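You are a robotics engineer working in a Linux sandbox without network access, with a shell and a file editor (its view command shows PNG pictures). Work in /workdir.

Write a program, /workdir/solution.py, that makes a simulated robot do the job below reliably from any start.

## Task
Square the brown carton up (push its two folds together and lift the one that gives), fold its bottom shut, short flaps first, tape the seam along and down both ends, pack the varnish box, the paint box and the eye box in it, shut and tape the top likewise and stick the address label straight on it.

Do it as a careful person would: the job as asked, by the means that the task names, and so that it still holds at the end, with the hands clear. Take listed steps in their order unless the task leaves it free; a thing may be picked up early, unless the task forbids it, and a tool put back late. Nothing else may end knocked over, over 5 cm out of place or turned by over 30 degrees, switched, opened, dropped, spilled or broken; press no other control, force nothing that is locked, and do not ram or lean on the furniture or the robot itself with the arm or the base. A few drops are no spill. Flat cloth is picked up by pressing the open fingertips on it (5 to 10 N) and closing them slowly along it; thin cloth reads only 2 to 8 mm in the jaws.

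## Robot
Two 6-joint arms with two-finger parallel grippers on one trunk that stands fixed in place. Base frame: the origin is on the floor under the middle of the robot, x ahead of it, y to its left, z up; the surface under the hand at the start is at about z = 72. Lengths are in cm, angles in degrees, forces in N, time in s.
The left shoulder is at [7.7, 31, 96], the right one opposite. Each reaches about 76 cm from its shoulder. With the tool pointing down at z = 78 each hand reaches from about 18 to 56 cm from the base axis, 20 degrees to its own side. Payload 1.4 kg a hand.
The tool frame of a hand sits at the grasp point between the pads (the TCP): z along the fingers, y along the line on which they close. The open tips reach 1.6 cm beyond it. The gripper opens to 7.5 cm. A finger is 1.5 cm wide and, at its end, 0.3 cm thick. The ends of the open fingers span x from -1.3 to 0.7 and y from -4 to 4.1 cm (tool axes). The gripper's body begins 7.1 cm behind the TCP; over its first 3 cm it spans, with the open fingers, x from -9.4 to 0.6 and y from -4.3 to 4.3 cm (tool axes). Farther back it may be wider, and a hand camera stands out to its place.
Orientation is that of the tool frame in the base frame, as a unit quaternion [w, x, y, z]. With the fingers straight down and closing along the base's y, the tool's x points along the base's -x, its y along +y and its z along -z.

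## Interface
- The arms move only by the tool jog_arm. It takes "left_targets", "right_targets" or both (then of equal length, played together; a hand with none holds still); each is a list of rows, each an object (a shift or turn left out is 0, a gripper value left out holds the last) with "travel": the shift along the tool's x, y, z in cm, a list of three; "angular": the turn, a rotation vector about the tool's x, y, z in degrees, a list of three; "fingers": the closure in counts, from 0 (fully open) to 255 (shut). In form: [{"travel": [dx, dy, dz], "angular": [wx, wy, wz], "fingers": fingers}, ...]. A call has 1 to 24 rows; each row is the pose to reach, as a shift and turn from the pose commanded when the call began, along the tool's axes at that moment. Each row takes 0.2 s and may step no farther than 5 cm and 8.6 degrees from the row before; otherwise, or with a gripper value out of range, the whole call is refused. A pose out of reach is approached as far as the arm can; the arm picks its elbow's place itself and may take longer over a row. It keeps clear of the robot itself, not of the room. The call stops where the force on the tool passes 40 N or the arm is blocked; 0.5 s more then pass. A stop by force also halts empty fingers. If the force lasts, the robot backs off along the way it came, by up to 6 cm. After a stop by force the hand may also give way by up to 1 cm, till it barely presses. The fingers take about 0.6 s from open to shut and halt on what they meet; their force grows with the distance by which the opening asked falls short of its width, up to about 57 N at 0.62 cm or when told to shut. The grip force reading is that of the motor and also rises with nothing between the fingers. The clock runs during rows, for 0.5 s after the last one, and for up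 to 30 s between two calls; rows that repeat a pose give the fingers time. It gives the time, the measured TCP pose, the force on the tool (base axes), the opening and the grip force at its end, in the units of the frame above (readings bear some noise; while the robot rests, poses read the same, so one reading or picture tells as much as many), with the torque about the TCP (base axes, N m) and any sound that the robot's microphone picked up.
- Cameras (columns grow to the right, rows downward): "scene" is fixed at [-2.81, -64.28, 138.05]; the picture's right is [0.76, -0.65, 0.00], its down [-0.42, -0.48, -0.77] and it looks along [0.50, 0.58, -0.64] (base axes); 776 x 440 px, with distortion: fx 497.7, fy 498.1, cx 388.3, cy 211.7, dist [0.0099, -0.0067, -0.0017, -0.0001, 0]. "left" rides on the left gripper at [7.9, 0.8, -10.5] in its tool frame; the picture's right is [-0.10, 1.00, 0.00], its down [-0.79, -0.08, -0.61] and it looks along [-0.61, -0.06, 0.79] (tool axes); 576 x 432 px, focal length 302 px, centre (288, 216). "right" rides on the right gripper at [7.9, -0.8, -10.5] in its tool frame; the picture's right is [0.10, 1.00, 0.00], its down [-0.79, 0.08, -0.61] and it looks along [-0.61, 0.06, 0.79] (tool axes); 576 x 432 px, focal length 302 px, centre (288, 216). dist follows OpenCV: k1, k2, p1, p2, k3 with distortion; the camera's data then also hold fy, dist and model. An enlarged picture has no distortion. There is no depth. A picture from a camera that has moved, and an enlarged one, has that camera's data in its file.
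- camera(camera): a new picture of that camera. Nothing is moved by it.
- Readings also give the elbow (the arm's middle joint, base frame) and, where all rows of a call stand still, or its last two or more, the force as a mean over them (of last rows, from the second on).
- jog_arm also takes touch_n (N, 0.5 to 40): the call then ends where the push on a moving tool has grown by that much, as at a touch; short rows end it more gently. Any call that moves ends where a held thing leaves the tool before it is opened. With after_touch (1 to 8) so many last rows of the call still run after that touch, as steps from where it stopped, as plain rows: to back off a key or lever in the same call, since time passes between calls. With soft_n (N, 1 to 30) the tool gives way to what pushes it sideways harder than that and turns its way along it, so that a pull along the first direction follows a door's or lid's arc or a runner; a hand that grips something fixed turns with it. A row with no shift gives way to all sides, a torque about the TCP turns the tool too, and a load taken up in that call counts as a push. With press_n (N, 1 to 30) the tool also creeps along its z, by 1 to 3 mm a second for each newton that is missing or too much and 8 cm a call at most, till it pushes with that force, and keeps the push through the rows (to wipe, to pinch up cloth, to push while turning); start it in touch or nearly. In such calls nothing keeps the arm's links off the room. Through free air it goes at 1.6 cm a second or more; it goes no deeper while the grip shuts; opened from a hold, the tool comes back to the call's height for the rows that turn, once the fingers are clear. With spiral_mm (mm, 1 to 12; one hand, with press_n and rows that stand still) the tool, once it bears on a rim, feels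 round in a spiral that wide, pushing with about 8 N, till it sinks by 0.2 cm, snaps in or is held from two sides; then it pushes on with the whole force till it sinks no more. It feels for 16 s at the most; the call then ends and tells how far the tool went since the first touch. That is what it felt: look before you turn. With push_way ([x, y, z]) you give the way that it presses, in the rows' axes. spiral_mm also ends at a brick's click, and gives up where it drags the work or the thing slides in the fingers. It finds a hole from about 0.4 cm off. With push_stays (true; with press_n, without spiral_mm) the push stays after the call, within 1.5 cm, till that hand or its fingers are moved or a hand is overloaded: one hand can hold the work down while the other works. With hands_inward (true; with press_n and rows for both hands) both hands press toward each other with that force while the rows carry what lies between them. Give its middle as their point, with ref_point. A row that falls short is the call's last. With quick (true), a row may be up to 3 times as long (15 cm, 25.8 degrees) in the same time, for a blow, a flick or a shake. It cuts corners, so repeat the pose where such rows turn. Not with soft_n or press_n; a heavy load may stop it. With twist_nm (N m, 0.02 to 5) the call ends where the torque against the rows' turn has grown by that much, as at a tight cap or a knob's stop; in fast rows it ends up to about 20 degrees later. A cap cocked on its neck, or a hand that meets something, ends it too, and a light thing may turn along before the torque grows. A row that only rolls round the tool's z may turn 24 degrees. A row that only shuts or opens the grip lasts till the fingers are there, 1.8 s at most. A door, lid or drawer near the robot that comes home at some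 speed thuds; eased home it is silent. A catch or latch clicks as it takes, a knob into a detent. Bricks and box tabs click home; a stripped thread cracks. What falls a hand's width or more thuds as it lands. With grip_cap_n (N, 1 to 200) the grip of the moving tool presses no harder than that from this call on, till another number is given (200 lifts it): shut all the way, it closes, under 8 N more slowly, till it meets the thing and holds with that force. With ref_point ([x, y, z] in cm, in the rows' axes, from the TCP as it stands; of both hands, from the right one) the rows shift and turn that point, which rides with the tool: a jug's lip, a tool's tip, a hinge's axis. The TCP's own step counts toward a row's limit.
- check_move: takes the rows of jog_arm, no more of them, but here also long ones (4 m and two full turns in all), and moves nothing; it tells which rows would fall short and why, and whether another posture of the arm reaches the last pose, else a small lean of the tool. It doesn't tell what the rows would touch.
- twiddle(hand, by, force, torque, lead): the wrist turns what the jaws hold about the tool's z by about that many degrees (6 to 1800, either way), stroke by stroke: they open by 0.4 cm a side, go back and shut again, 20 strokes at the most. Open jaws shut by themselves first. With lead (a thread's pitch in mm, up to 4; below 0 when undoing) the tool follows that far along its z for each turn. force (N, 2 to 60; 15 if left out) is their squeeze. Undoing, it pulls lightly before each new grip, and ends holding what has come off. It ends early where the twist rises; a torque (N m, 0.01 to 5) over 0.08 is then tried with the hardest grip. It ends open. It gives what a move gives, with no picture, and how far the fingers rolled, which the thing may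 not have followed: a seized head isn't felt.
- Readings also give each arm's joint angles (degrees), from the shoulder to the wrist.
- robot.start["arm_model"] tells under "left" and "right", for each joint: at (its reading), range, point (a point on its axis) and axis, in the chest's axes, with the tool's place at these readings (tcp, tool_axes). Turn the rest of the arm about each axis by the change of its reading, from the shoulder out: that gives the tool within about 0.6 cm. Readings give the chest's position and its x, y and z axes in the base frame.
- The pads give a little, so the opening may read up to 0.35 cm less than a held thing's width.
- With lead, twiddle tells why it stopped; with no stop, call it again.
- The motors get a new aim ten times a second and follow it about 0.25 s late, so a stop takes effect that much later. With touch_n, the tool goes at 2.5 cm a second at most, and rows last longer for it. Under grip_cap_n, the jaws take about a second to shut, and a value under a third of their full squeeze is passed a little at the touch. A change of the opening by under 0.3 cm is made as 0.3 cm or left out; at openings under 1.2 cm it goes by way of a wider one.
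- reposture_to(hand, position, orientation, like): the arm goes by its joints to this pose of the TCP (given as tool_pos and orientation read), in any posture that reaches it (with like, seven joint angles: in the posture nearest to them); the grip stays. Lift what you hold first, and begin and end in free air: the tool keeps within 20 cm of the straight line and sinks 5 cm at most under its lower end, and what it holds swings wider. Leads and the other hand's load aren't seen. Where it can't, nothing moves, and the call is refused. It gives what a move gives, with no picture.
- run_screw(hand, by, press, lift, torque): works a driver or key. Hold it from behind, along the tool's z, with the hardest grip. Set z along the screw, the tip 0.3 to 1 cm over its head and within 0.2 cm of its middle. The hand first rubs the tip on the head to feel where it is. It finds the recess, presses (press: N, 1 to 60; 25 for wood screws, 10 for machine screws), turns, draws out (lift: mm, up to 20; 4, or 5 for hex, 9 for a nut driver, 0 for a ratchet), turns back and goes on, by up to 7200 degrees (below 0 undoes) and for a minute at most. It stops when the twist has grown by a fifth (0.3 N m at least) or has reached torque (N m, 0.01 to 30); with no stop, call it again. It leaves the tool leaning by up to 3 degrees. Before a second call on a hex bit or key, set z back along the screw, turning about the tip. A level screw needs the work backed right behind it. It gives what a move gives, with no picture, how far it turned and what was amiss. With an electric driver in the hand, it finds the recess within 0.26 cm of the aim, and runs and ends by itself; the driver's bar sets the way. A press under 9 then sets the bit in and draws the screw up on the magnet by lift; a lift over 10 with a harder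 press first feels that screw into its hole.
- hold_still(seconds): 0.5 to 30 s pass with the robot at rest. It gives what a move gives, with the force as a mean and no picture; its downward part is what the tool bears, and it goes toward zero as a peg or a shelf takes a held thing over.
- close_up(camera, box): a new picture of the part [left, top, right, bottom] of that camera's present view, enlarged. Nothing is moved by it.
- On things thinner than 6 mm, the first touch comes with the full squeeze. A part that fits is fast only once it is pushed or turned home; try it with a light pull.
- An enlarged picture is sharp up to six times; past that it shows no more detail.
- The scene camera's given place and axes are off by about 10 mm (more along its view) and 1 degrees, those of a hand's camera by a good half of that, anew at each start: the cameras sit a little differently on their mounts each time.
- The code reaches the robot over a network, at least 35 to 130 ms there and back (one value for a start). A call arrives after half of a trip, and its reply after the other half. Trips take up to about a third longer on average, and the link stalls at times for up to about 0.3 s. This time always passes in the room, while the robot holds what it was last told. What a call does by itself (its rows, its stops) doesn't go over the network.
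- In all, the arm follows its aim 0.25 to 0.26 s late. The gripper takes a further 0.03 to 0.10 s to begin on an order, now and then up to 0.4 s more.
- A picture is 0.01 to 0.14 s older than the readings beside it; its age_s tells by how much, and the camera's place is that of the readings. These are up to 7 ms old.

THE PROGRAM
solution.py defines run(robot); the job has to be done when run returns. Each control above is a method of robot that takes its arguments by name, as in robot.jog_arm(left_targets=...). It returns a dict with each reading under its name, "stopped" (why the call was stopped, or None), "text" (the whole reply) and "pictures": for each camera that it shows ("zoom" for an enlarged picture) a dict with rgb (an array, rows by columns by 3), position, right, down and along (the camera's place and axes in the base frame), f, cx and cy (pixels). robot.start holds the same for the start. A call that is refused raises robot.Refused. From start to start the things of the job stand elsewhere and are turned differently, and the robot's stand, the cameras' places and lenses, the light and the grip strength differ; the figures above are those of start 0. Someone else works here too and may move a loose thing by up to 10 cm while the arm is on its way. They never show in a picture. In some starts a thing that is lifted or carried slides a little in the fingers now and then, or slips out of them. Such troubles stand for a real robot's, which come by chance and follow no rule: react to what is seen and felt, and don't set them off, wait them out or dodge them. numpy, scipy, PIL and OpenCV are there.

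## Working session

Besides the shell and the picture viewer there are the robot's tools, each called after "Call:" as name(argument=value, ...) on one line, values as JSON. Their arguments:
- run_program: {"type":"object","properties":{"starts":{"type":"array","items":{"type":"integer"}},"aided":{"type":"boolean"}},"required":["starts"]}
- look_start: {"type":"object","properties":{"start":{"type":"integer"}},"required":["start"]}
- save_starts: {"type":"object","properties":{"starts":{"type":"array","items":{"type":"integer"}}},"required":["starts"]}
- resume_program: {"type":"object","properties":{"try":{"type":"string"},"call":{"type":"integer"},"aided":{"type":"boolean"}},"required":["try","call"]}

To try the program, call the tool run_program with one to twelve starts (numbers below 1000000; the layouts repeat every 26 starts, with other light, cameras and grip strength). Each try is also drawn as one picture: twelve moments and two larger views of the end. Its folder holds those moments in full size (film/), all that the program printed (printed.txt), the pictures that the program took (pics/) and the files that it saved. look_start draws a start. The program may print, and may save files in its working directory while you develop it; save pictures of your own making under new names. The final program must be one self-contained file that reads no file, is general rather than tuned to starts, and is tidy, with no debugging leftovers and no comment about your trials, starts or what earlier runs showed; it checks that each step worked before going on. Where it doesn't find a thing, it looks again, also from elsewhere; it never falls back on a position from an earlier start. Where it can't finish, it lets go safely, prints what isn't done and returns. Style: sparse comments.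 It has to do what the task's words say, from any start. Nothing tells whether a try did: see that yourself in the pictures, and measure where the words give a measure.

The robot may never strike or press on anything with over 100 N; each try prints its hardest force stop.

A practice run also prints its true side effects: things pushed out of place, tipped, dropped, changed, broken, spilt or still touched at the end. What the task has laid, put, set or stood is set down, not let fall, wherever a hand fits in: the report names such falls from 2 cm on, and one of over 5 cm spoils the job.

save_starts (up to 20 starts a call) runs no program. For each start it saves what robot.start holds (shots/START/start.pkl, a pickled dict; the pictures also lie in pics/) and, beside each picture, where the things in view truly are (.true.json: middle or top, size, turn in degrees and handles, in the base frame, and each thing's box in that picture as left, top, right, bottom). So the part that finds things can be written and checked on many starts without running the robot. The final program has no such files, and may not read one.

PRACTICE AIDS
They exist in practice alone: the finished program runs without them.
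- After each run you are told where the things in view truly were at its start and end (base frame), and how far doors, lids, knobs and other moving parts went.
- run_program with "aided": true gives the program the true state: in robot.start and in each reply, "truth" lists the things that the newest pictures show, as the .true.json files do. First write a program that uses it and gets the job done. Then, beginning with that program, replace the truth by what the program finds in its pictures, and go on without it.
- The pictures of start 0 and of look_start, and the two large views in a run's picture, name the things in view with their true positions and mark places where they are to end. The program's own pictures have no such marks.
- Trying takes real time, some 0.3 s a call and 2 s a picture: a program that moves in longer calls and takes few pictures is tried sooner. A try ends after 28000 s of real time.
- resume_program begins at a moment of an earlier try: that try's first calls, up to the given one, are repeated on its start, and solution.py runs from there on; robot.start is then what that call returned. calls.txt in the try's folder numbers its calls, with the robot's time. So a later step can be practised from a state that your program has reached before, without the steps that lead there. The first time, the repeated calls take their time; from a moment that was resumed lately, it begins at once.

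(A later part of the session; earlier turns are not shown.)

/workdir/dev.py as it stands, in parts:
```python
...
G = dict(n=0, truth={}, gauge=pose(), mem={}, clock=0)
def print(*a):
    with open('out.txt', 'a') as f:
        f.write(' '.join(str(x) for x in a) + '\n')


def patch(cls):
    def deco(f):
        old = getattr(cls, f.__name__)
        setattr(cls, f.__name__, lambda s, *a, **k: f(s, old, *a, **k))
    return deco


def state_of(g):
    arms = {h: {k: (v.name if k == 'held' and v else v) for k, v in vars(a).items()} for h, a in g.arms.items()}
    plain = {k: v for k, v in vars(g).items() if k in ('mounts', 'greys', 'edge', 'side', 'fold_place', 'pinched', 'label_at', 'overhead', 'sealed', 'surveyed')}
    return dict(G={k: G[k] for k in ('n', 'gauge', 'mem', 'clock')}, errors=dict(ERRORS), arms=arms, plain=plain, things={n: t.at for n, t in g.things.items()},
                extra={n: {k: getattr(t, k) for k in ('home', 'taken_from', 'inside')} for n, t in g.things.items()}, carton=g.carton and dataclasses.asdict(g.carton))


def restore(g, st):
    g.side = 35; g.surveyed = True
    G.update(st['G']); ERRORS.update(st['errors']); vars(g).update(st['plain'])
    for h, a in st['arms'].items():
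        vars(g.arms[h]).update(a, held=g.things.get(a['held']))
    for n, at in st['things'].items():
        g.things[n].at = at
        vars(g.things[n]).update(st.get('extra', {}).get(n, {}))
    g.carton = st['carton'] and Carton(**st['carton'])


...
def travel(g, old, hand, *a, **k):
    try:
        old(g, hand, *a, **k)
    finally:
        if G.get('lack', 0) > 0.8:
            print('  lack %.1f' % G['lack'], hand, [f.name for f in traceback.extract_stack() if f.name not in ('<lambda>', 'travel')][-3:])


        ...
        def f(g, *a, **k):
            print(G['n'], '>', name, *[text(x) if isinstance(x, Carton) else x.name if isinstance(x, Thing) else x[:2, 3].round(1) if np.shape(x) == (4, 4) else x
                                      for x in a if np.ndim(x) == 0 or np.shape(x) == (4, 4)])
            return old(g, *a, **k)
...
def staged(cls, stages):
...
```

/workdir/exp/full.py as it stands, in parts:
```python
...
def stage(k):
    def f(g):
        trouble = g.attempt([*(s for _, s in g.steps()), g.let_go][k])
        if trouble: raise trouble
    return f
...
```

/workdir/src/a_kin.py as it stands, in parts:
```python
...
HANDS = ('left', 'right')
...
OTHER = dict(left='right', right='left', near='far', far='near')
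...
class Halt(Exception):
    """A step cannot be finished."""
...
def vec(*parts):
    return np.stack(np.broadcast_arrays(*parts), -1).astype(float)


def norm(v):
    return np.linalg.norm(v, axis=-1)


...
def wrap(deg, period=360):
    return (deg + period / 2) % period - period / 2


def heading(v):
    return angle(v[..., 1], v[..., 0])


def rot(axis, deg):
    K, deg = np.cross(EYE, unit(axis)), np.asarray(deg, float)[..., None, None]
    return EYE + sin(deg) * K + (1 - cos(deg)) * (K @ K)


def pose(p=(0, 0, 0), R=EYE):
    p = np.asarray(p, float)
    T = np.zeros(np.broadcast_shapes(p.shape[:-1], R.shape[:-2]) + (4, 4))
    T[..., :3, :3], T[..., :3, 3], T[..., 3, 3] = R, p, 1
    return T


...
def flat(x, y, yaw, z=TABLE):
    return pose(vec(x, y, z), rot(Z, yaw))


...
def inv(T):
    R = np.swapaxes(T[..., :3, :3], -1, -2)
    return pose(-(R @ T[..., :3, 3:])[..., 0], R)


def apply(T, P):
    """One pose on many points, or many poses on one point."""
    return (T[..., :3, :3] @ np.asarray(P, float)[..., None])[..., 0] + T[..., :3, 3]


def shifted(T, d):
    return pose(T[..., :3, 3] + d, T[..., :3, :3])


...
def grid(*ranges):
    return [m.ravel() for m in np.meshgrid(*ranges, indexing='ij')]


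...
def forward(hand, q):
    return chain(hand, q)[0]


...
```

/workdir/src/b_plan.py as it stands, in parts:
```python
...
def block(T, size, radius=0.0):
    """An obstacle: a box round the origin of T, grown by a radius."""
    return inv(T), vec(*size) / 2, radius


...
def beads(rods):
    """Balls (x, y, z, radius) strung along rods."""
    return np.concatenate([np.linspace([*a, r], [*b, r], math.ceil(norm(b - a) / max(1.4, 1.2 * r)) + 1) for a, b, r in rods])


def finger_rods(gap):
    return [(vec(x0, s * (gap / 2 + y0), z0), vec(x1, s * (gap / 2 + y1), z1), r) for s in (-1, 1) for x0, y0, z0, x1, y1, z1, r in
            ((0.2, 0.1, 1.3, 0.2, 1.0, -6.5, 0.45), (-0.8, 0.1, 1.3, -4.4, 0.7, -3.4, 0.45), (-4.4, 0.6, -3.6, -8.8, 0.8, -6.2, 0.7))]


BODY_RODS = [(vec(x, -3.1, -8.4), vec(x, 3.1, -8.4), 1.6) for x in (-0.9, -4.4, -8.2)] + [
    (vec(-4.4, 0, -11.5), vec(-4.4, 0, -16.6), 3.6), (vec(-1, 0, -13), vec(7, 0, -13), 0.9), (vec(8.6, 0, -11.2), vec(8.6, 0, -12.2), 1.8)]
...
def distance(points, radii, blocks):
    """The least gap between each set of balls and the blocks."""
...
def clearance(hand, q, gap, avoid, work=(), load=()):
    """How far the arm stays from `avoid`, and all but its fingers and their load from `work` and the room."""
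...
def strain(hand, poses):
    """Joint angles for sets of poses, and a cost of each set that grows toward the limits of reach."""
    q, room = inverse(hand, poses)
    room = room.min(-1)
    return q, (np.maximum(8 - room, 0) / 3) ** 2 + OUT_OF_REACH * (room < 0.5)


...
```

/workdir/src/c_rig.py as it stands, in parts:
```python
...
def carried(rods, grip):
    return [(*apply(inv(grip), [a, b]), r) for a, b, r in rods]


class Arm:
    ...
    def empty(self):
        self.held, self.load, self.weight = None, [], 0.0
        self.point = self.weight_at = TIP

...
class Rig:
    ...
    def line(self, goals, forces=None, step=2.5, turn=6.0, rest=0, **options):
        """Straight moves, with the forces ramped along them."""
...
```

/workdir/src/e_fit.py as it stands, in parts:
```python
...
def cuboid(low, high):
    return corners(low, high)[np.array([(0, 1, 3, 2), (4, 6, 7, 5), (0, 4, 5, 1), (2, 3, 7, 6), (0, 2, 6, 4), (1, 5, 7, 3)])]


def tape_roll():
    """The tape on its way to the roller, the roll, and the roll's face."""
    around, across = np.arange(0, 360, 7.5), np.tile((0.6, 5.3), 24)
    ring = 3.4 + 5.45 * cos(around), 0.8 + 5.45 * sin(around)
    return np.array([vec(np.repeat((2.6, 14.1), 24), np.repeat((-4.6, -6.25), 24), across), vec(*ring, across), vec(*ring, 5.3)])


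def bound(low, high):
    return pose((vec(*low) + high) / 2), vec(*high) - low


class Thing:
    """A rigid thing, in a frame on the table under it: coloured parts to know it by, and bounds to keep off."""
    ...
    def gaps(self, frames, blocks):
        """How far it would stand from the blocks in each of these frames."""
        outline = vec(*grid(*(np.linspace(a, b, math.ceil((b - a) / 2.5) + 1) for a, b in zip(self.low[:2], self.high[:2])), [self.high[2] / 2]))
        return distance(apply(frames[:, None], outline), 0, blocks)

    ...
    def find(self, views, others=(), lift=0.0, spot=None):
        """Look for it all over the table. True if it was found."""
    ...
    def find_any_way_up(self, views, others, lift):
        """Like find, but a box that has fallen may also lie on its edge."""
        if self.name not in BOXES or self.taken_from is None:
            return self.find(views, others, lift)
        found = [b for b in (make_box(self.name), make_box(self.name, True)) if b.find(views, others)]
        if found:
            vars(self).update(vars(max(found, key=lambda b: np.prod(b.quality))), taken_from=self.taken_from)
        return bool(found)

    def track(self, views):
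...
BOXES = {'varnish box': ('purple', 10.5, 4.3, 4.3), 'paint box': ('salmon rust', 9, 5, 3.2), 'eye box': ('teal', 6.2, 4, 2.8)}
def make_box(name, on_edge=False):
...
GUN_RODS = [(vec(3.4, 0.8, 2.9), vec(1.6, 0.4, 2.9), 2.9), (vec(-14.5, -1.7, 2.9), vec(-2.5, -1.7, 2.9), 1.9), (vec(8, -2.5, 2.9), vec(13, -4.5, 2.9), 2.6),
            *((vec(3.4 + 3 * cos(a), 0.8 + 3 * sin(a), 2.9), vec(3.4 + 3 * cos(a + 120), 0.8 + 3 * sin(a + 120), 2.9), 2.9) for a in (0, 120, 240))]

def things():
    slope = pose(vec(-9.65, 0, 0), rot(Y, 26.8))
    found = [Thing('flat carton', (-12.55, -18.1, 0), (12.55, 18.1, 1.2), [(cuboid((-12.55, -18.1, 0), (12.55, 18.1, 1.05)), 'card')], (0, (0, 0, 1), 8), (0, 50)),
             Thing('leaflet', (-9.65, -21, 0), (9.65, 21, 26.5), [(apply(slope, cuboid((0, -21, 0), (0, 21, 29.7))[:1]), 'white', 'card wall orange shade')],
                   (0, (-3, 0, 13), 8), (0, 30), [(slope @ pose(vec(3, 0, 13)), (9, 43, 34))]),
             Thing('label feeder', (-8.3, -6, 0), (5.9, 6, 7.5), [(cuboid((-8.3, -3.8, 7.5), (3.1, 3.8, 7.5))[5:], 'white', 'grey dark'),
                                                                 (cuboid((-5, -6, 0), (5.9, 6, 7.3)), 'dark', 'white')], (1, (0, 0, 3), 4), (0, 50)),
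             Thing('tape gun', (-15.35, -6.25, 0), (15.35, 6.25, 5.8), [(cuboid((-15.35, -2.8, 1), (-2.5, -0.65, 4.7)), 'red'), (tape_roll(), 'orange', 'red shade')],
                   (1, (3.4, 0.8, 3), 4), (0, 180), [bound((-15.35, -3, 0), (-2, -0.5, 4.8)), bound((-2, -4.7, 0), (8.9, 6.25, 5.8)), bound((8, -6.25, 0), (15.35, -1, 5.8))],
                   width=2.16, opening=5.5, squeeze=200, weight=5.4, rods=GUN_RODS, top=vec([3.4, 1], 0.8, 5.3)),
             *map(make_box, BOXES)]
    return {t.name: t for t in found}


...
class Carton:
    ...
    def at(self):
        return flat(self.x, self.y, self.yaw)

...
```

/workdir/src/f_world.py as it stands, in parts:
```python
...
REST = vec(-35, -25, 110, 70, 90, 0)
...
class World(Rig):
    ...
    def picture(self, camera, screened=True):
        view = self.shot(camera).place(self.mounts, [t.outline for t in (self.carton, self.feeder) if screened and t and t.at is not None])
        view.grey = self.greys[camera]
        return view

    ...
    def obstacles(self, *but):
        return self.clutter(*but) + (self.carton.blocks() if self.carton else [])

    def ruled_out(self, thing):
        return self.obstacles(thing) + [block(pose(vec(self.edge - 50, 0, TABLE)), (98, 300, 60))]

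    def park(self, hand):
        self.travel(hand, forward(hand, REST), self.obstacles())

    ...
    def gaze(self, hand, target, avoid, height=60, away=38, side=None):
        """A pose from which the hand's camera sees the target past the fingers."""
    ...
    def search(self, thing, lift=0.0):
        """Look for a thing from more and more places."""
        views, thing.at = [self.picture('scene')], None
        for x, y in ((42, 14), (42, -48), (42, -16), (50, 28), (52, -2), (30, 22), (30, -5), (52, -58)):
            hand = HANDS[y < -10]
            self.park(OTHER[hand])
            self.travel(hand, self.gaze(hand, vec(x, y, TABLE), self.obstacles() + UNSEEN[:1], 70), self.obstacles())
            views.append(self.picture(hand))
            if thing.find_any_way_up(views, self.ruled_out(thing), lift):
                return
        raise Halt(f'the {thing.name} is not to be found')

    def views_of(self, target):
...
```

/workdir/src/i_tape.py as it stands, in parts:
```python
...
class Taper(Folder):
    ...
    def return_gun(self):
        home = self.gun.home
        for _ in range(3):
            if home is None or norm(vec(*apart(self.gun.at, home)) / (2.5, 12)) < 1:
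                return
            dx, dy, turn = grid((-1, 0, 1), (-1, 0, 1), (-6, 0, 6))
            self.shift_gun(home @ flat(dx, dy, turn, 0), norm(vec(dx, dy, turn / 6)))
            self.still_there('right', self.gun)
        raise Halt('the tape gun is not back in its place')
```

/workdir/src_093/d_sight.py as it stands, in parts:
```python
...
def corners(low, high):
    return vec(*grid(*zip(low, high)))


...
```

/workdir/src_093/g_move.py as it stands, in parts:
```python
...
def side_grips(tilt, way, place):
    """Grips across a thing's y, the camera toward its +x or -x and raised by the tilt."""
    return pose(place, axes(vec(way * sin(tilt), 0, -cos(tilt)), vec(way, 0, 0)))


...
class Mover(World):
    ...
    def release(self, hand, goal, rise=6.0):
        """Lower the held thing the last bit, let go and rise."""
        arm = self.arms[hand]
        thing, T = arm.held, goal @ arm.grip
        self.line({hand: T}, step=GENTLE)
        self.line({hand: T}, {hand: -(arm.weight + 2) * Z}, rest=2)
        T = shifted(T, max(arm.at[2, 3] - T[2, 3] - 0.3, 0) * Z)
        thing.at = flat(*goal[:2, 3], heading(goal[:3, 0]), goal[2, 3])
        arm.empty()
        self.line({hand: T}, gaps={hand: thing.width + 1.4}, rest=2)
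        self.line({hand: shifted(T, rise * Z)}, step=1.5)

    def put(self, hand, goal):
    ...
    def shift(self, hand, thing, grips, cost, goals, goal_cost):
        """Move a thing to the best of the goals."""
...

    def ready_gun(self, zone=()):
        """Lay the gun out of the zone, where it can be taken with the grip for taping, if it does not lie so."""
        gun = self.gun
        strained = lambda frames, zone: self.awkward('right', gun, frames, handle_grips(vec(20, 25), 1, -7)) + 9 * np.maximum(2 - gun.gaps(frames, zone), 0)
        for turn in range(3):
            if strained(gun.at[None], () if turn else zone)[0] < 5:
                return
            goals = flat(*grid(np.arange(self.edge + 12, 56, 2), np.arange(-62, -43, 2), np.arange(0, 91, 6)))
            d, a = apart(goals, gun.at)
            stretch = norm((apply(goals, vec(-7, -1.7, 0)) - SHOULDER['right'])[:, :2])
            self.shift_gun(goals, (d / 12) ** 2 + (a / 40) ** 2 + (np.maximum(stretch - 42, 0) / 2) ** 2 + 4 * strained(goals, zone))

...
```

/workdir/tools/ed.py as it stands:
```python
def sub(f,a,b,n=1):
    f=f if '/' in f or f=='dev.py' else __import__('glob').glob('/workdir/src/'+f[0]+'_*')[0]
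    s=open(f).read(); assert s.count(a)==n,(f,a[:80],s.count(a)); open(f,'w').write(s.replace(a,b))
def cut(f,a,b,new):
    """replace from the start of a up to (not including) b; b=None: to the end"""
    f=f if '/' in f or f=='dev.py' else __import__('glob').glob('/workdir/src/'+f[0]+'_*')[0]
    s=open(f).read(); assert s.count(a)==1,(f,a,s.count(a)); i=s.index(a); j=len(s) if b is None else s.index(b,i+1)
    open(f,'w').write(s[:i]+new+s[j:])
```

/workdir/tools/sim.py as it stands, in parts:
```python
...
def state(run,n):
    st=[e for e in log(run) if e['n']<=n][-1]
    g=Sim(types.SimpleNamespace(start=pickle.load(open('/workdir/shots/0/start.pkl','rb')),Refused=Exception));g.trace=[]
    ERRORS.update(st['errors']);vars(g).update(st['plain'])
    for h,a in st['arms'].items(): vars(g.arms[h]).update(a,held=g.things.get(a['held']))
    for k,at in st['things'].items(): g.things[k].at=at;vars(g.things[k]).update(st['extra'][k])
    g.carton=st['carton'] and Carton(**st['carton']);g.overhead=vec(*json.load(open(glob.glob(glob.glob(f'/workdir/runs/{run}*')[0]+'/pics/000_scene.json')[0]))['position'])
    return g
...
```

View /workdir/runs/096_start207/film.png

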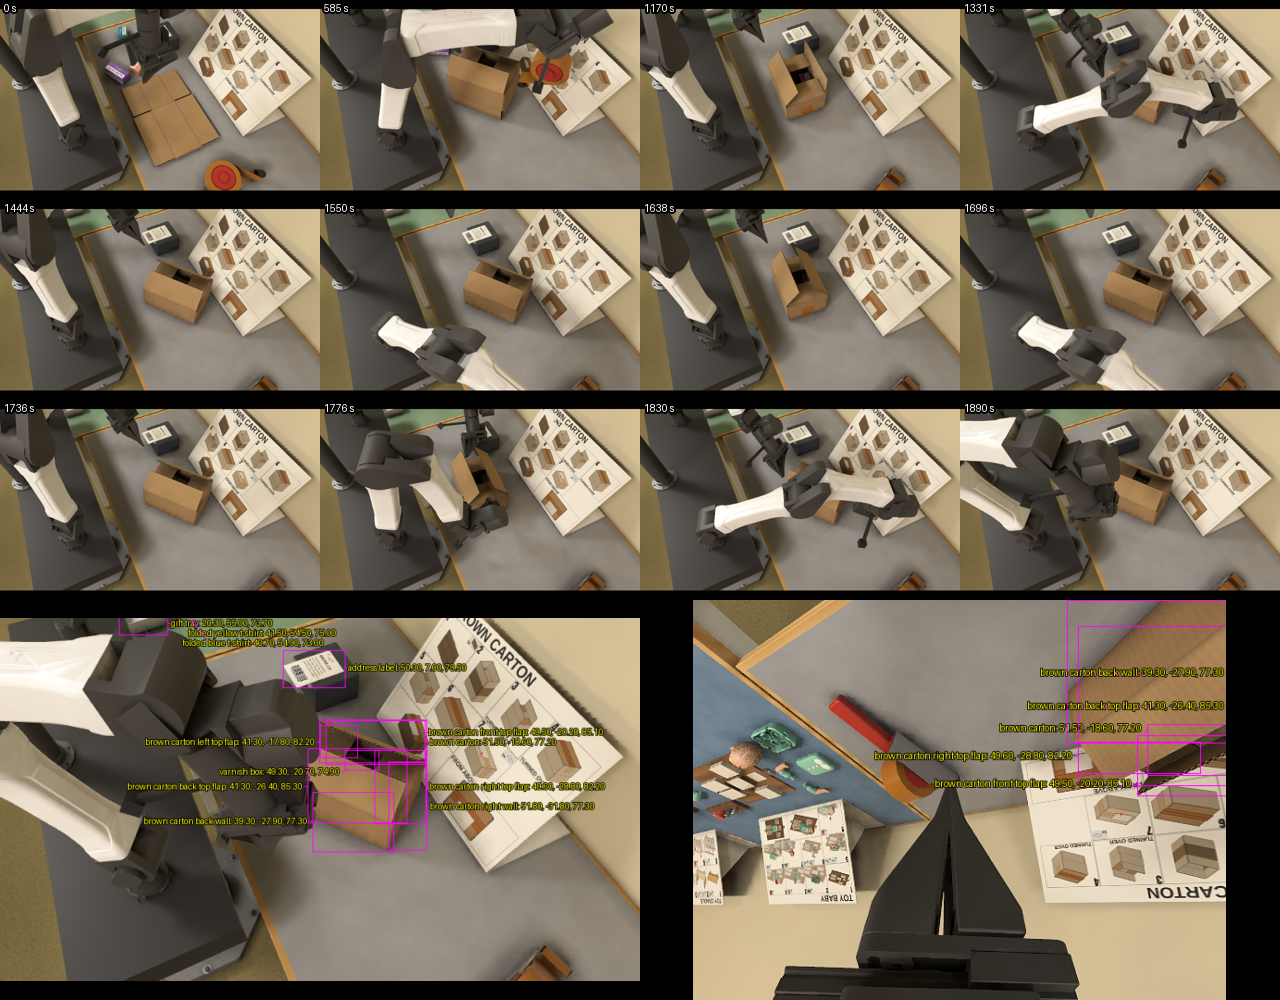

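View /workdir/runs/096_start210/film.png

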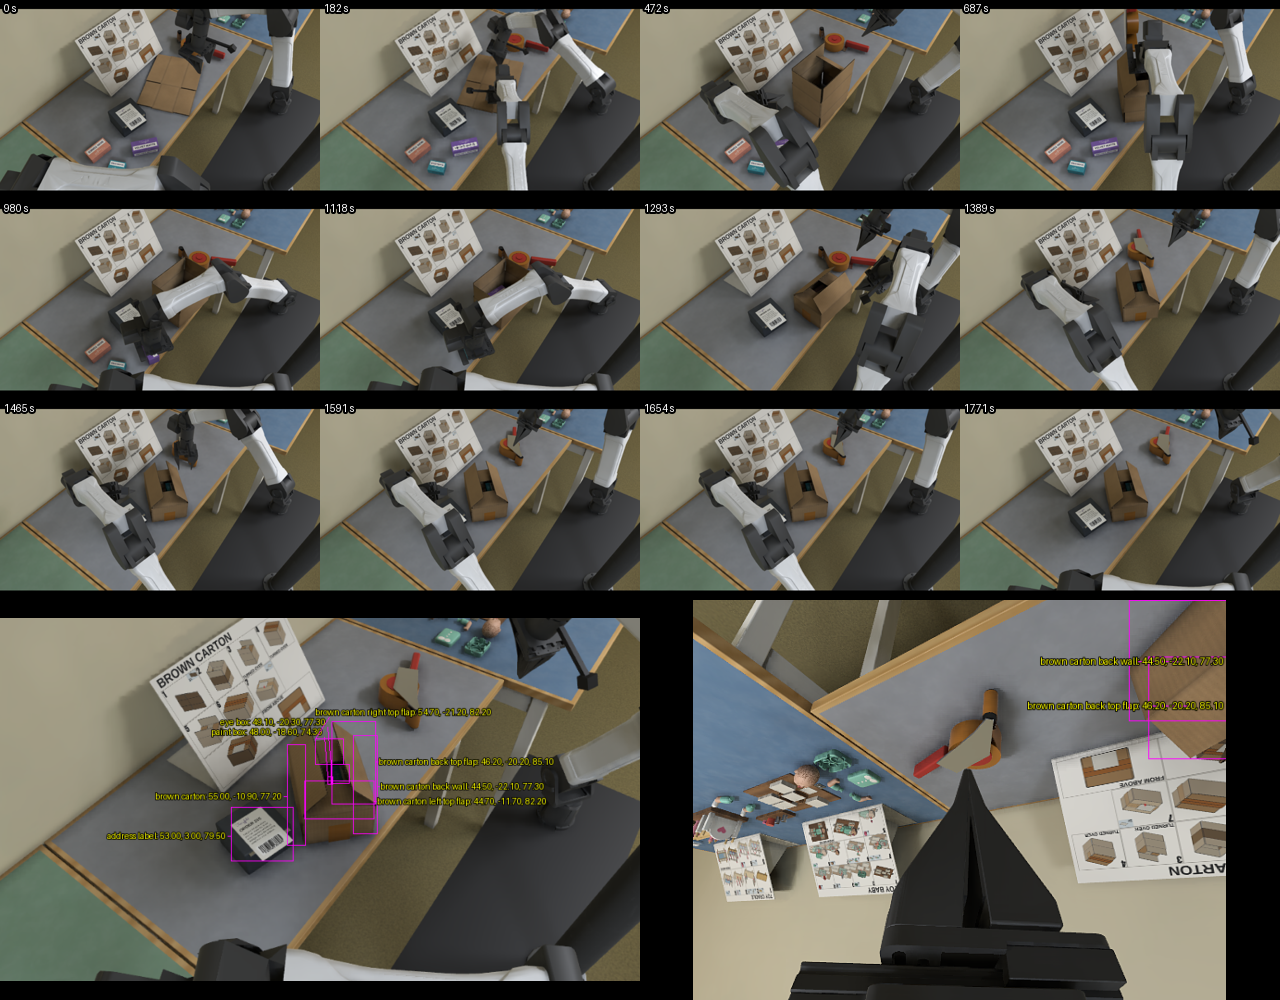

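```bash
cd /workdir && cat > /tmp/v.py <<'EOF'
import cv2,numpy as np
L=[('207','731_left'),('207','732_right'),('207','740_right'),('207','780_right'),('207','783_right'),('207','827_right'),('210','735_right'),('210','800_right'),('210','808_right')]
ims=[]
for s,n in L:
    im=cv2.resize(cv2.imread(f'/workdir/runs/096_start{s}/pics/{n}.png'),(512,384),interpolation=cv2.INTER_AREA);cv2.putText(im,s+' '+n,(4,18),0,.6,(0,0,255),2);ims.append(im)
cv2.imwrite('/tmp/m.png',np.concatenate([np.concatenate(ims[i:i+3],1) for i in (0,3,6)]))
EOF
python3 /tmp/v.py; sed -n '686,700p' runs/096_start207/calls.txt | tr '\n' '|'; echo; sed -n '704,722p' runs/096_start210/calls.txt | tr '\n' '|'; cat tools/sim.py; sed -n 1,26p tools/ns.py; ls exp
```

```text
686 1277.5 s jog_arm|687 1279.3 s jog_arm|688 1280.1 s jog_arm|689 1282.0 s jog_arm|690 1285.8 s jog_arm|691 1290.6 s jog_arm|692 1294.7 s jog_arm|693 1298.5 s jog_arm|694 1298.5 s camera|695 1298.6 s camera|696 1298.7 s camera|697 1299.5 s camera|698 1303.6 s jog_arm|699 1305.5 s jog_arm|700 1305.6 s camera|
704 1359.2 s jog_arm|705 1360.0 s jog_arm|706 1361.8 s jog_arm|707 1362.6 s jog_arm|708 1364.6 s jog_arm|709 1366.8 s jog_arm|710 1371.2 s jog_arm|711 1375.3 s jog_arm|712 1377.5 s jog_arm|713 1377.5 s camera|714 1377.7 s camera|715 1377.8 s camera|716 1378.6 s camera|717 1381.2 s jog_arm|718 1383.4 s jog_arm|719 1383.5 s camera|720 1386.0 s jog_arm|721 1388.4 s jog_arm|722 1388.5 s camera|"""from sim import *: g = state(RUN, n) gives a Job restored at a logged call, whose hands go exactly to their aims. g.trace lists (call, rows by hand)."""
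import os;os.environ['OMP_NUM_THREADS']=os.environ['OPENBLAS_NUM_THREADS']='1'
import sys;sys.path.insert(0,'/workdir/tools')
from ns import *
class Sim(Job):
    def call(self,name,**a):
        for arm in self.arms.values(): arm.angles=arm.q
        return dict(stopped=None,text='')
    def follow(self,paths,gaps=None,**k):
        import traceback
        qs={h:np.array([self.arms[h].q]+[inverse(h,T)[0] for T,_ in p]) for h,p in paths.items()}
        self.trace.append(([f.name for f in traceback.extract_stack()][1:-1],qs,self.carton,{h:(a.q,a.gap,a.load) for h,a in self.arms.items()}))
        for h,x in (gaps or {}).items(): self.arms[h].gap=max(x,self.arms[h].held.width if self.arms[h].held else 0)
        return super().follow(paths,gaps,**k)
def state(run,n):
    st=[e for e in log(run) if e['n']<=n][-1]
    g=Sim(types.SimpleNamespace(start=pickle.load(open('/workdir/shots/0/start.pkl','rb')),Refused=Exception));g.trace=[]
    ERRORS.update(st['errors']);vars(g).update(st['plain'])
    for h,a in st['arms'].items(): vars(g.arms[h]).update(a,held=g.things.get(a['held']))
    for k,at in st['things'].items(): g.things[k].at=at;vars(g.things[k]).update(st['extra'][k])
    g.carton=st['carton'] and Carton(**st['carton']);g.overhead=vec(*json.load(open(glob.glob(glob.glob(f'/workdir/runs/{run}*')[0]+'/pics/000_scene.json')[0]))['position'])
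    return g
G=dict(mem={});sys.modules['ns'].G=G
"""from ns import *: the final code's names, for offline use."""
import glob,json,pickle,sys,os,time,types
exec(compile(''.join(open(f).read() for f in sorted(glob.glob('/workdir/src/*.py'))),'/tmp/all.py','exec'))
open('/tmp/all.py','w').write(''.join(open(f).read() for f in sorted(glob.glob('/workdir/src/*.py'))))
np.set_printoptions(precision=2,suppress=True,linewidth=170)
ERRORS.update({h:(pose(),np.zeros(6)) for h in HANDS})
def log(t):
    f=open(glob.glob(f'/workdir/runs/{t}*')[0]+'/log.pkl','rb');L=[]
    while True:
        try: L.append(pickle.load(f))
        except EOFError: return L
def views_of(run, ns=None):
    """Pictures of a try as placed Views, with .truth, .n, .entry"""
    d=glob.glob(f'/workdir/runs/{run}*')[0];V=[]
    fs=sorted((f for f in glob.glob(d+'/pics/*.png') if '/000_' not in f),key=lambda f:int(f.split('/')[-1].split('_')[0]))
    L=[e for e in log(run) if e['pics']]
    for f,e in zip(fs[len(fs)-len(L):],L):
        if ns and e['n'] not in ns: continue
        cam,p=next(iter(e['pics'].items()))
        v=View(e['cam'],{**p,'rgb':cv2.imread(f)[:,:,::-1]},{h:types.SimpleNamespace(**e['arms'][h]) for h in HANDS})
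        v.truth,v.n,v.entry,v.file=e['r'].get('truth'),e['n'],e,f
        if 'greys' in e['plain']:
            ERRORS.update(e['errors']);v.place(e['plain']['mounts']);v.grey=e['plain']['greys'][v.camera]
        V.append(v)
    return V
def save(f,im): cv2.imwrite(f,np.ascontiguousarray(im[:,:,::-1]))
drag.py
drag2.py
drag3.py
drag4.py
drag5.py
drag6.py
full.py
guard.py
h1.py
j1.py
j2.py
j3.py
j4.py
j5.py
j6.py
j7.py
k1.py
```

View /tmp/m.png

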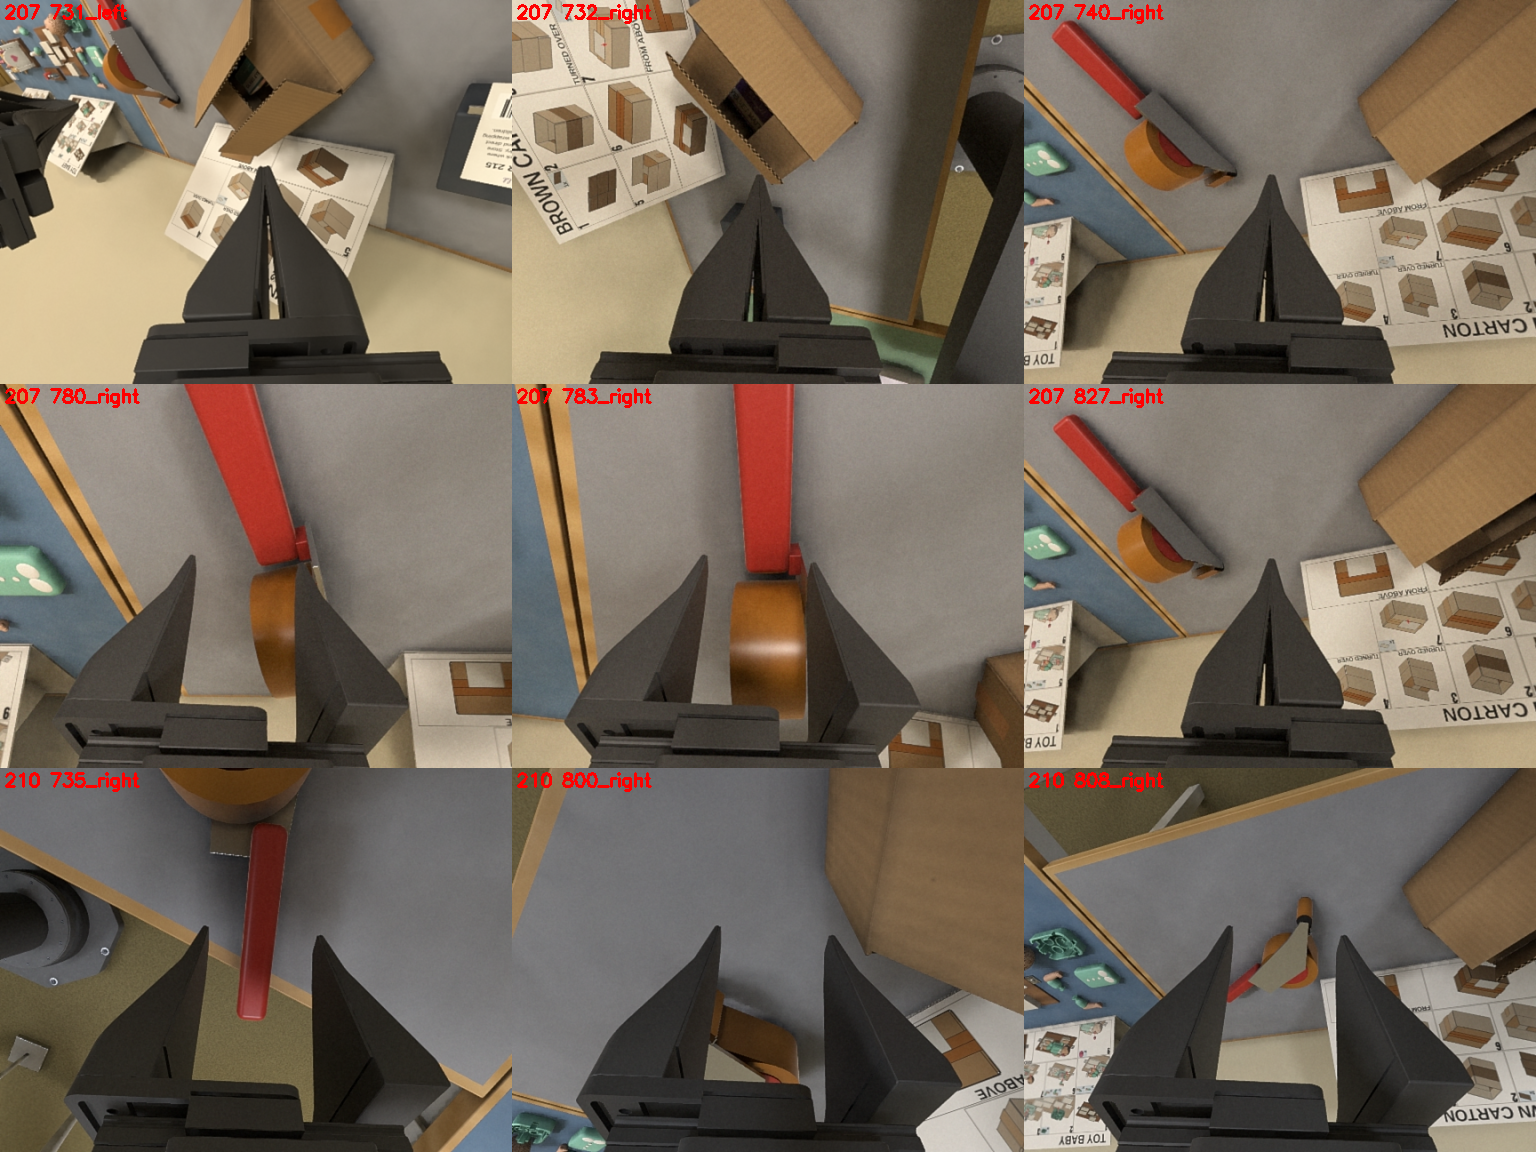

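```bash
cd /workdir && cp -r src src_096 && cat > /tmp/e3.py <<'EOF'
from ed import *
sub('e', '''        """Like find, but a box that has fallen may also lie on its edge."""
        if self.name not in BOXES or self.taken_from is None:
            return self.find(views, others, lift)
        found = [b for b in (make_box(self.name), make_box(self.name, True)) if b.find(views, others)]
        if found:
            vars(self).update(vars(max(found, key=lambda b: np.prod(b.quality))), taken_from=self.taken_from)
        return bool(found)
''', '''        """Like find, but a thing that has fallen may lie on another side."""
        if self.taken_from is None:
            return self.find(views, others, lift)
        forms = [make_box(self.name, on_edge) for on_edge in (False, True)] if self.name in BOXES else map(make_gun, GUN_RESTS)
        found = [form for form in forms if form.find(views, others)]
        G['forms'] = found  # dev
        if found:
            vars(self).update(vars(max(found, key=lambda form: np.prod(form.quality))), taken_from=self.taken_from, home=self.home)
        return bool(found)
''')
cut('e', "\n\ndef things():", "    slope = ", '''GUN_BOUNDS = [bound((-15.35, -3, 0), (-2, -0.5, 4.8)), bound((-2, -4.7, 0), (8.9, 6.25, 5.8)), bound((8, -6.25, 0), (15.35, -1, 5.8))]
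HANDLE = cuboid((-15.35, -2.8, 1), (-2.5, -0.65, 4.7))
GUN_RESTS = dict(plate=(0, 0), roll=(-90, 21), back=(180, 0), blade=(90, 7))  # by what it lies on: its roll about its length, and its pitch


def resting(roll, pitch):
    """The pose in which the gun, turned so, touches the table."""
    T = pose(R=rot(Y, -pitch) @ rot(X, roll))
    hull = np.concatenate([HANDLE.reshape(-1, 3), tape_roll().reshape(-1, 3), corners((0, -3, 0), (6, 2, 5.8))])
    return shifted(T, -apply(T[..., None, :, :], hull)[..., 2:].min(-2) * Z)


def make_gun(rest='plate'):
    body, on_edge = resting(*GUN_RESTS[rest]), rest in ('roll', 'blade')
    bounds, hub = [(body @ T, size) for T, size in GUN_BOUNDS], apply(body, (3.4, 0.8, 2.9))
    outline = np.concatenate([apply(T, corners(-size / 2, size / 2)) for T, size in bounds])
    parts = [(apply(body, HANDLE), 'red'), (apply(body, tape_roll()), 'orange', 'red shade' + ' grey dark wall floor card' * (rest != 'plate'))]
    return Thing('tape gun', outline.min(0) * (1, 1, 0), outline.max(0), parts, (1, hub, 4), (0, 180), bounds, rest=rest, width=3.7 if on_edge else 2.16,
                 opening=5.5 + 1.5 * on_edge, squeeze=200, weight=5.4, rods=carried(GUN_RODS, inv(body)), top=hub + vec((0, -2.4), 0, 5.4 if on_edge else 2.4))


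def things():
''')
cut('e', "             Thing('tape gun', (-15.35", "             *map(make_box", "")
sub('e', "             *map(make_box, BOXES)]", "             make_gun(), *map(make_box, BOXES)]")
sub('f', '''            if thing.find_any_way_up(views, self.ruled_out(thing), lift):
                return
        raise Halt(f'the {thing.name} is not to be found')
''', '''            if thing.find_any_way_up(views, self.ruled_out(thing), lift) and (thing.taken_from is None or self.examine(thing)):
                return
        raise Halt(f'the {thing.name} is not to be found')

    def examine(self, thing):
        """See from close by, from above and at a slant, how a thing lies. True if it was found."""
        place, views = thing.at[:3, 3], []
        hand = HANDS[int(place[1] < -10)]
        self.park(OTHER[hand])
        for height in (85, 45):
            self.travel(hand, self.gaze(hand, place, self.obstacles(), height, 32), self.obstacles(), 7.5)
            views.append(self.picture(hand))
        thing.at = None
        return thing.find_any_way_up(views + [self.picture('scene')], self.ruled_out(thing), 0)
''')
sub('g', '''        """Lower the held thing the last bit, let go and rise."""''', '''        """Lower the held thing the last bit, let go and rise. A hand that has a finger under it draws back instead."""''')
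sub('g', '''        thing.at = flat(*goal[:2, 3], heading(goal[:3, 0]), goal[2, 3])
        arm.empty()
        self.line({hand: T}, gaps={hand: thing.width + 1.4}, rest=2)
        self.line({hand: shifted(T, rise * Z)}, step=1.5)
''', '''        thing.at, under = flat(*goal[:2, 3], heading(goal[:3, 0]), goal[2, 3]), abs(T[2, 1]) > 0.6
        arm.empty()
        self.line({hand: T}, gaps={hand: thing.opening if under else thing.width + 1.4}, rest=2)
        if under:
            T = T @ pose(-5 * Z)
            self.line({hand: T}, step=0.8)
        self.line({hand: shifted(T, rise * Z)}, step=1.5)
''')
sub('g', '''    def ready_gun(self, zone=()):
        """Lay the gun out of the zone, where it can be taken with the grip for taping, if it does not lie so."""
        gun = self.gun
''', '''    def turn_gun(self, rest):
        """Give the gun most of a quarter turn about its length, onto this side."""
        gun, (roll, pitch) = self.gun, GUN_RESTS[rest]
        now = GUN_RESTS[gun.rest]
        tilt, way, along = grid(np.arange(-30, 31, 10), (-1, 1), (-7.5, -6))
        grips = pose(vec(along, -1.7, 2.85), rot(X, -now[0])) @ side_grips(tilt, way, -0.2 * Z)
        balls = beads(finger_rods(gun.opening) + BODY_RODS)
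        usable = distance(apply(grips[:, None], balls[:, :3]), balls[:, 3], [block(*b) for b in GUN_BOUNDS[1:]]) > 0.3
        grips, cost = resting(*now) @ grips[usable], ((tilt / 30) ** 2)[usable]
        x, y, yaw, short = grid(np.arange(self.edge + 12, 58, 4), np.arange(-60, -39, 4), np.arange(0, 360, 15), (3, 9) if pitch else (14, 24))
        goals = flat(x, y, yaw) @ resting(roll - np.sign(wrap(roll - now[0])) * short, pitch) @ inv(resting(*now))
        room = make_gun().gaps(flat(x, y, yaw), self.ruled_out(gun))
        reach = strain('right', (goals[:, None] @ grips)[:, :, None] @ pose(vec(0, 0, (0, -5))))[1].min(1)
        self.shift('right', gun, grips, cost, goals, reach + np.maximum(5 - room, 0) ** 2 + short / 8 + (norm(vec(x - 44, y + 52)) / 10) ** 2)
        if not self.examine(gun):
            self.search(gun)

    def right_gun(self):
        """Lay a gun that has fallen on its back or its edge on its plate again."""
        for _ in range(6):
            if self.gun.rest == 'plate':
                return
            self.turn_gun('roll' if self.gun.rest == 'back' else 'plate')
        raise Halt('the tape gun does not stay on its plate')

    def ready_gun(self, zone=()):
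        """Lay the gun out of the zone, where it can be taken with the grip for taping, if it does not lie so."""
        self.right_gun()
        gun = self.gun
''')
sub('i', '''        home = self.gun.home
        for _ in range(3):
''', '''        home = self.gun.home
        for _ in range(3):
            self.right_gun()
''')
sub('dev.py', "for k in ('home', 'taken_from', 'inside')} for n", "for k in ('home', 'taken_from', 'inside', 'rest') if hasattr(t, k)} for n")
sub('dev.py', "    for n, at in st['things'].items():\n", "    vars(g.gun).update(vars(make_gun(st['extra']['tape gun'].get('rest', 'plate'))))\n    for n, at in st['things'].items():\n")
EOF
PYTHONPATH=tools python3 /tmp/e3.py && cat > exp/gun.py <<'EOF'
@patch(Thing)
def find_any_way_up(t, old, *a):
    G['forms'] = []
    ok = old(t, *a)
    tr = G.get('now', {}).get('red tape gun')
    print(G['n'], 'FORMS', *['%s %.0f (%.2f)' % (getattr(f, 'rest', f.width), np.prod(f.quality), f.quality[1]) for f in G['forms']],
          '| at', ok and (apply(t.at, t.bounds[0][0][:3, 3]).round(1), round(heading(t.at[:3, 0]))), '| TRUE', tr and {k: tr[k] for k in ('centre', 'yaw', 'tilt') if k in tr})
    return ok

@patch(Mover)
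def turn_gun(g, old, rest):
    print(G['n'], '> turn_gun', g.gun.rest, '->', rest)
    old(g, rest)
EOF
cat > exp/cycle.py <<'EOF'
def spoil(rest):
    return lambda g: g.turn_gun(rest)
run = staged(Job, [('survey', stage(0)), ('a', spoil('roll')), ('b', spoil('back')), ('right', lambda g: g.right_gun()), ('c', spoil('blade')), ('right2', lambda g: g.right_gun()), ('gun', stage(8)), ('clear', stage(9))])
EOF
cat > /tmp/t.py <<'EOF'
from sim import *
for r in GUN_RESTS:
    t=make_gun(r);print(r,resting(*GUN_RESTS[r])[:3,3],t.low,t.high,round(t.area),t.top[0])
class S(Sim):
    def still_there(s,*a): return True
    def examine(s,t): return True
    def grip(s,h,gap,*a,**k): s.arms[h].gap=max(gap,s.gun.width);return True
for run,n in (('095_start186',600),('095_start202',600)):
  for a,b in (('plate','roll'),('back','roll'),('roll','plate'),('blade','plate'),('roll','back'),('plate','blade')):
    out=[]
    for yaw in range(0,360,45):
        g=state(run,n);g.__class__=S;g.carton=replace(g.carton,x=46,y=-19,yaw=43)
        for h in HANDS: g.arms[h].q=g.arms[h].angles=g.arms[h].sent=REST
        vars(g.gun).update(vars(make_gun(a)));g.gun.at=flat(46,-54,yaw)
        t0=time.time()
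        try:
            g.turn_gun(b);q=g.trace[-3][1]['right'][-1];T=forward('right',q)
            out.append('(%.0f,%.0f,%.0f z%.1f c%.1f%s)'%(*g.gun.at[:2,3],heading(g.gun.at[:3,0]),T[2,3]-72,clearance('right',q,5.5,[]),' slid'*any('slide' in t[0] for t in g.trace)))
        except Halt as e: out.append('HALT')
    print(a,b,*out,'%.0fs'%(time.time()-t0))
  break
EOF
PYTHONPATH=tools:$PYTHONPATH timeout 550 python3 /tmp/t.py
```

```text
plate [0. 0. 0.] [-15.35  -6.25   0.  ] [15.35  6.25  5.8 ] 121 [3.4 0.8 5.3]
roll [0.   0.   4.98] [-15.41  -0.    -0.  ] [13.97  5.8  16.31] 95 [ 3.46  2.9  10.85]
back [0.  0.  5.8] [-15.35  -6.25  -0.  ] [15.35  6.25  5.8 ] 121 [ 3.4 -0.8  5.3]
blade [0.   0.   4.65] [-15.17  -5.8   -0.  ] [16.    0.   11.94] 102 [ 3.28 -2.9  11.26]
plate roll HALT HALT (44,-52,150 z4.6 c0.8) (44,-52,120 z4.6 c0.8) (44,-52,135 z4.6 c0.8) HALT HALT HALT 1s
back roll (50,-49,-60 z4.1 c0.9) (49,-48,-45 z4.1 c0.9) (41,-57,150 z4.7 c0.8) (41,-57,150 z4.7 c0.8) (41,-57,150 z4.7 c0.8) (49,-48,-45 z4.1 c0.9) (49,-48,-45 z4.1 c0.9) (50,-49,-60 z4.1 c0.9) 1s
roll plate (46,-48,-26 z5.2 c4.2) (47,-48,-41 z5.2 c4.2) (44,-57,169 z5.2 c3.9) (44,-57,169 z5.2 c3.9 slid) (44,-57,169 z5.2 c3.9 slid) (44,-57,169 z5.2 c3.9 slid) (47,-48,-41 z5.2 c3.6) (46,-48,-26 z5.2 c4.2) 1s
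blade plate (43,-56,-21 z3.8 c2.7) (48,-50,114 z3.8 c2.8) (48,-50,114 z3.8 c2.8 slid) (48,-50,114 z3.8 c2.8 slid) (48,-50,114 z3.8 c2.8 slid) (48,-50,114 z3.8 c2.8) (48,-50,114 z3.8 c2.8) (43,-56,-21 z3.8 c2.7) 0s
roll back (46,-60,26 z5.4 c4.4) (49,-51,101 z5.4 c4.4) (49,-50,116 z5.4 c4.1) (49,-50,116 z5.4 c4.1 slid) (48,-49,131 z5.4 c4.1 slid) (49,-51,101 z5.4 c4.1 slid) (49,-51,100 z4.3 c1.7) (45,-61,11 z5.4 c4.4) 1s
plate blade (44,-52,-60 z2.5 c-0.9) (44,-52,150 z2.5 c-0.8) (44,-52,150 z2.5 c-0.8) (44,-52,150 z2.5 c-0.8) (44,-52,150 z2.5 c-0.8) (44,-52,150 z2.5 c-0.8) (44,-52,-60 z2.5 c-0.9) (44,-52,-60 z2.5 c-0.9) 1s
```

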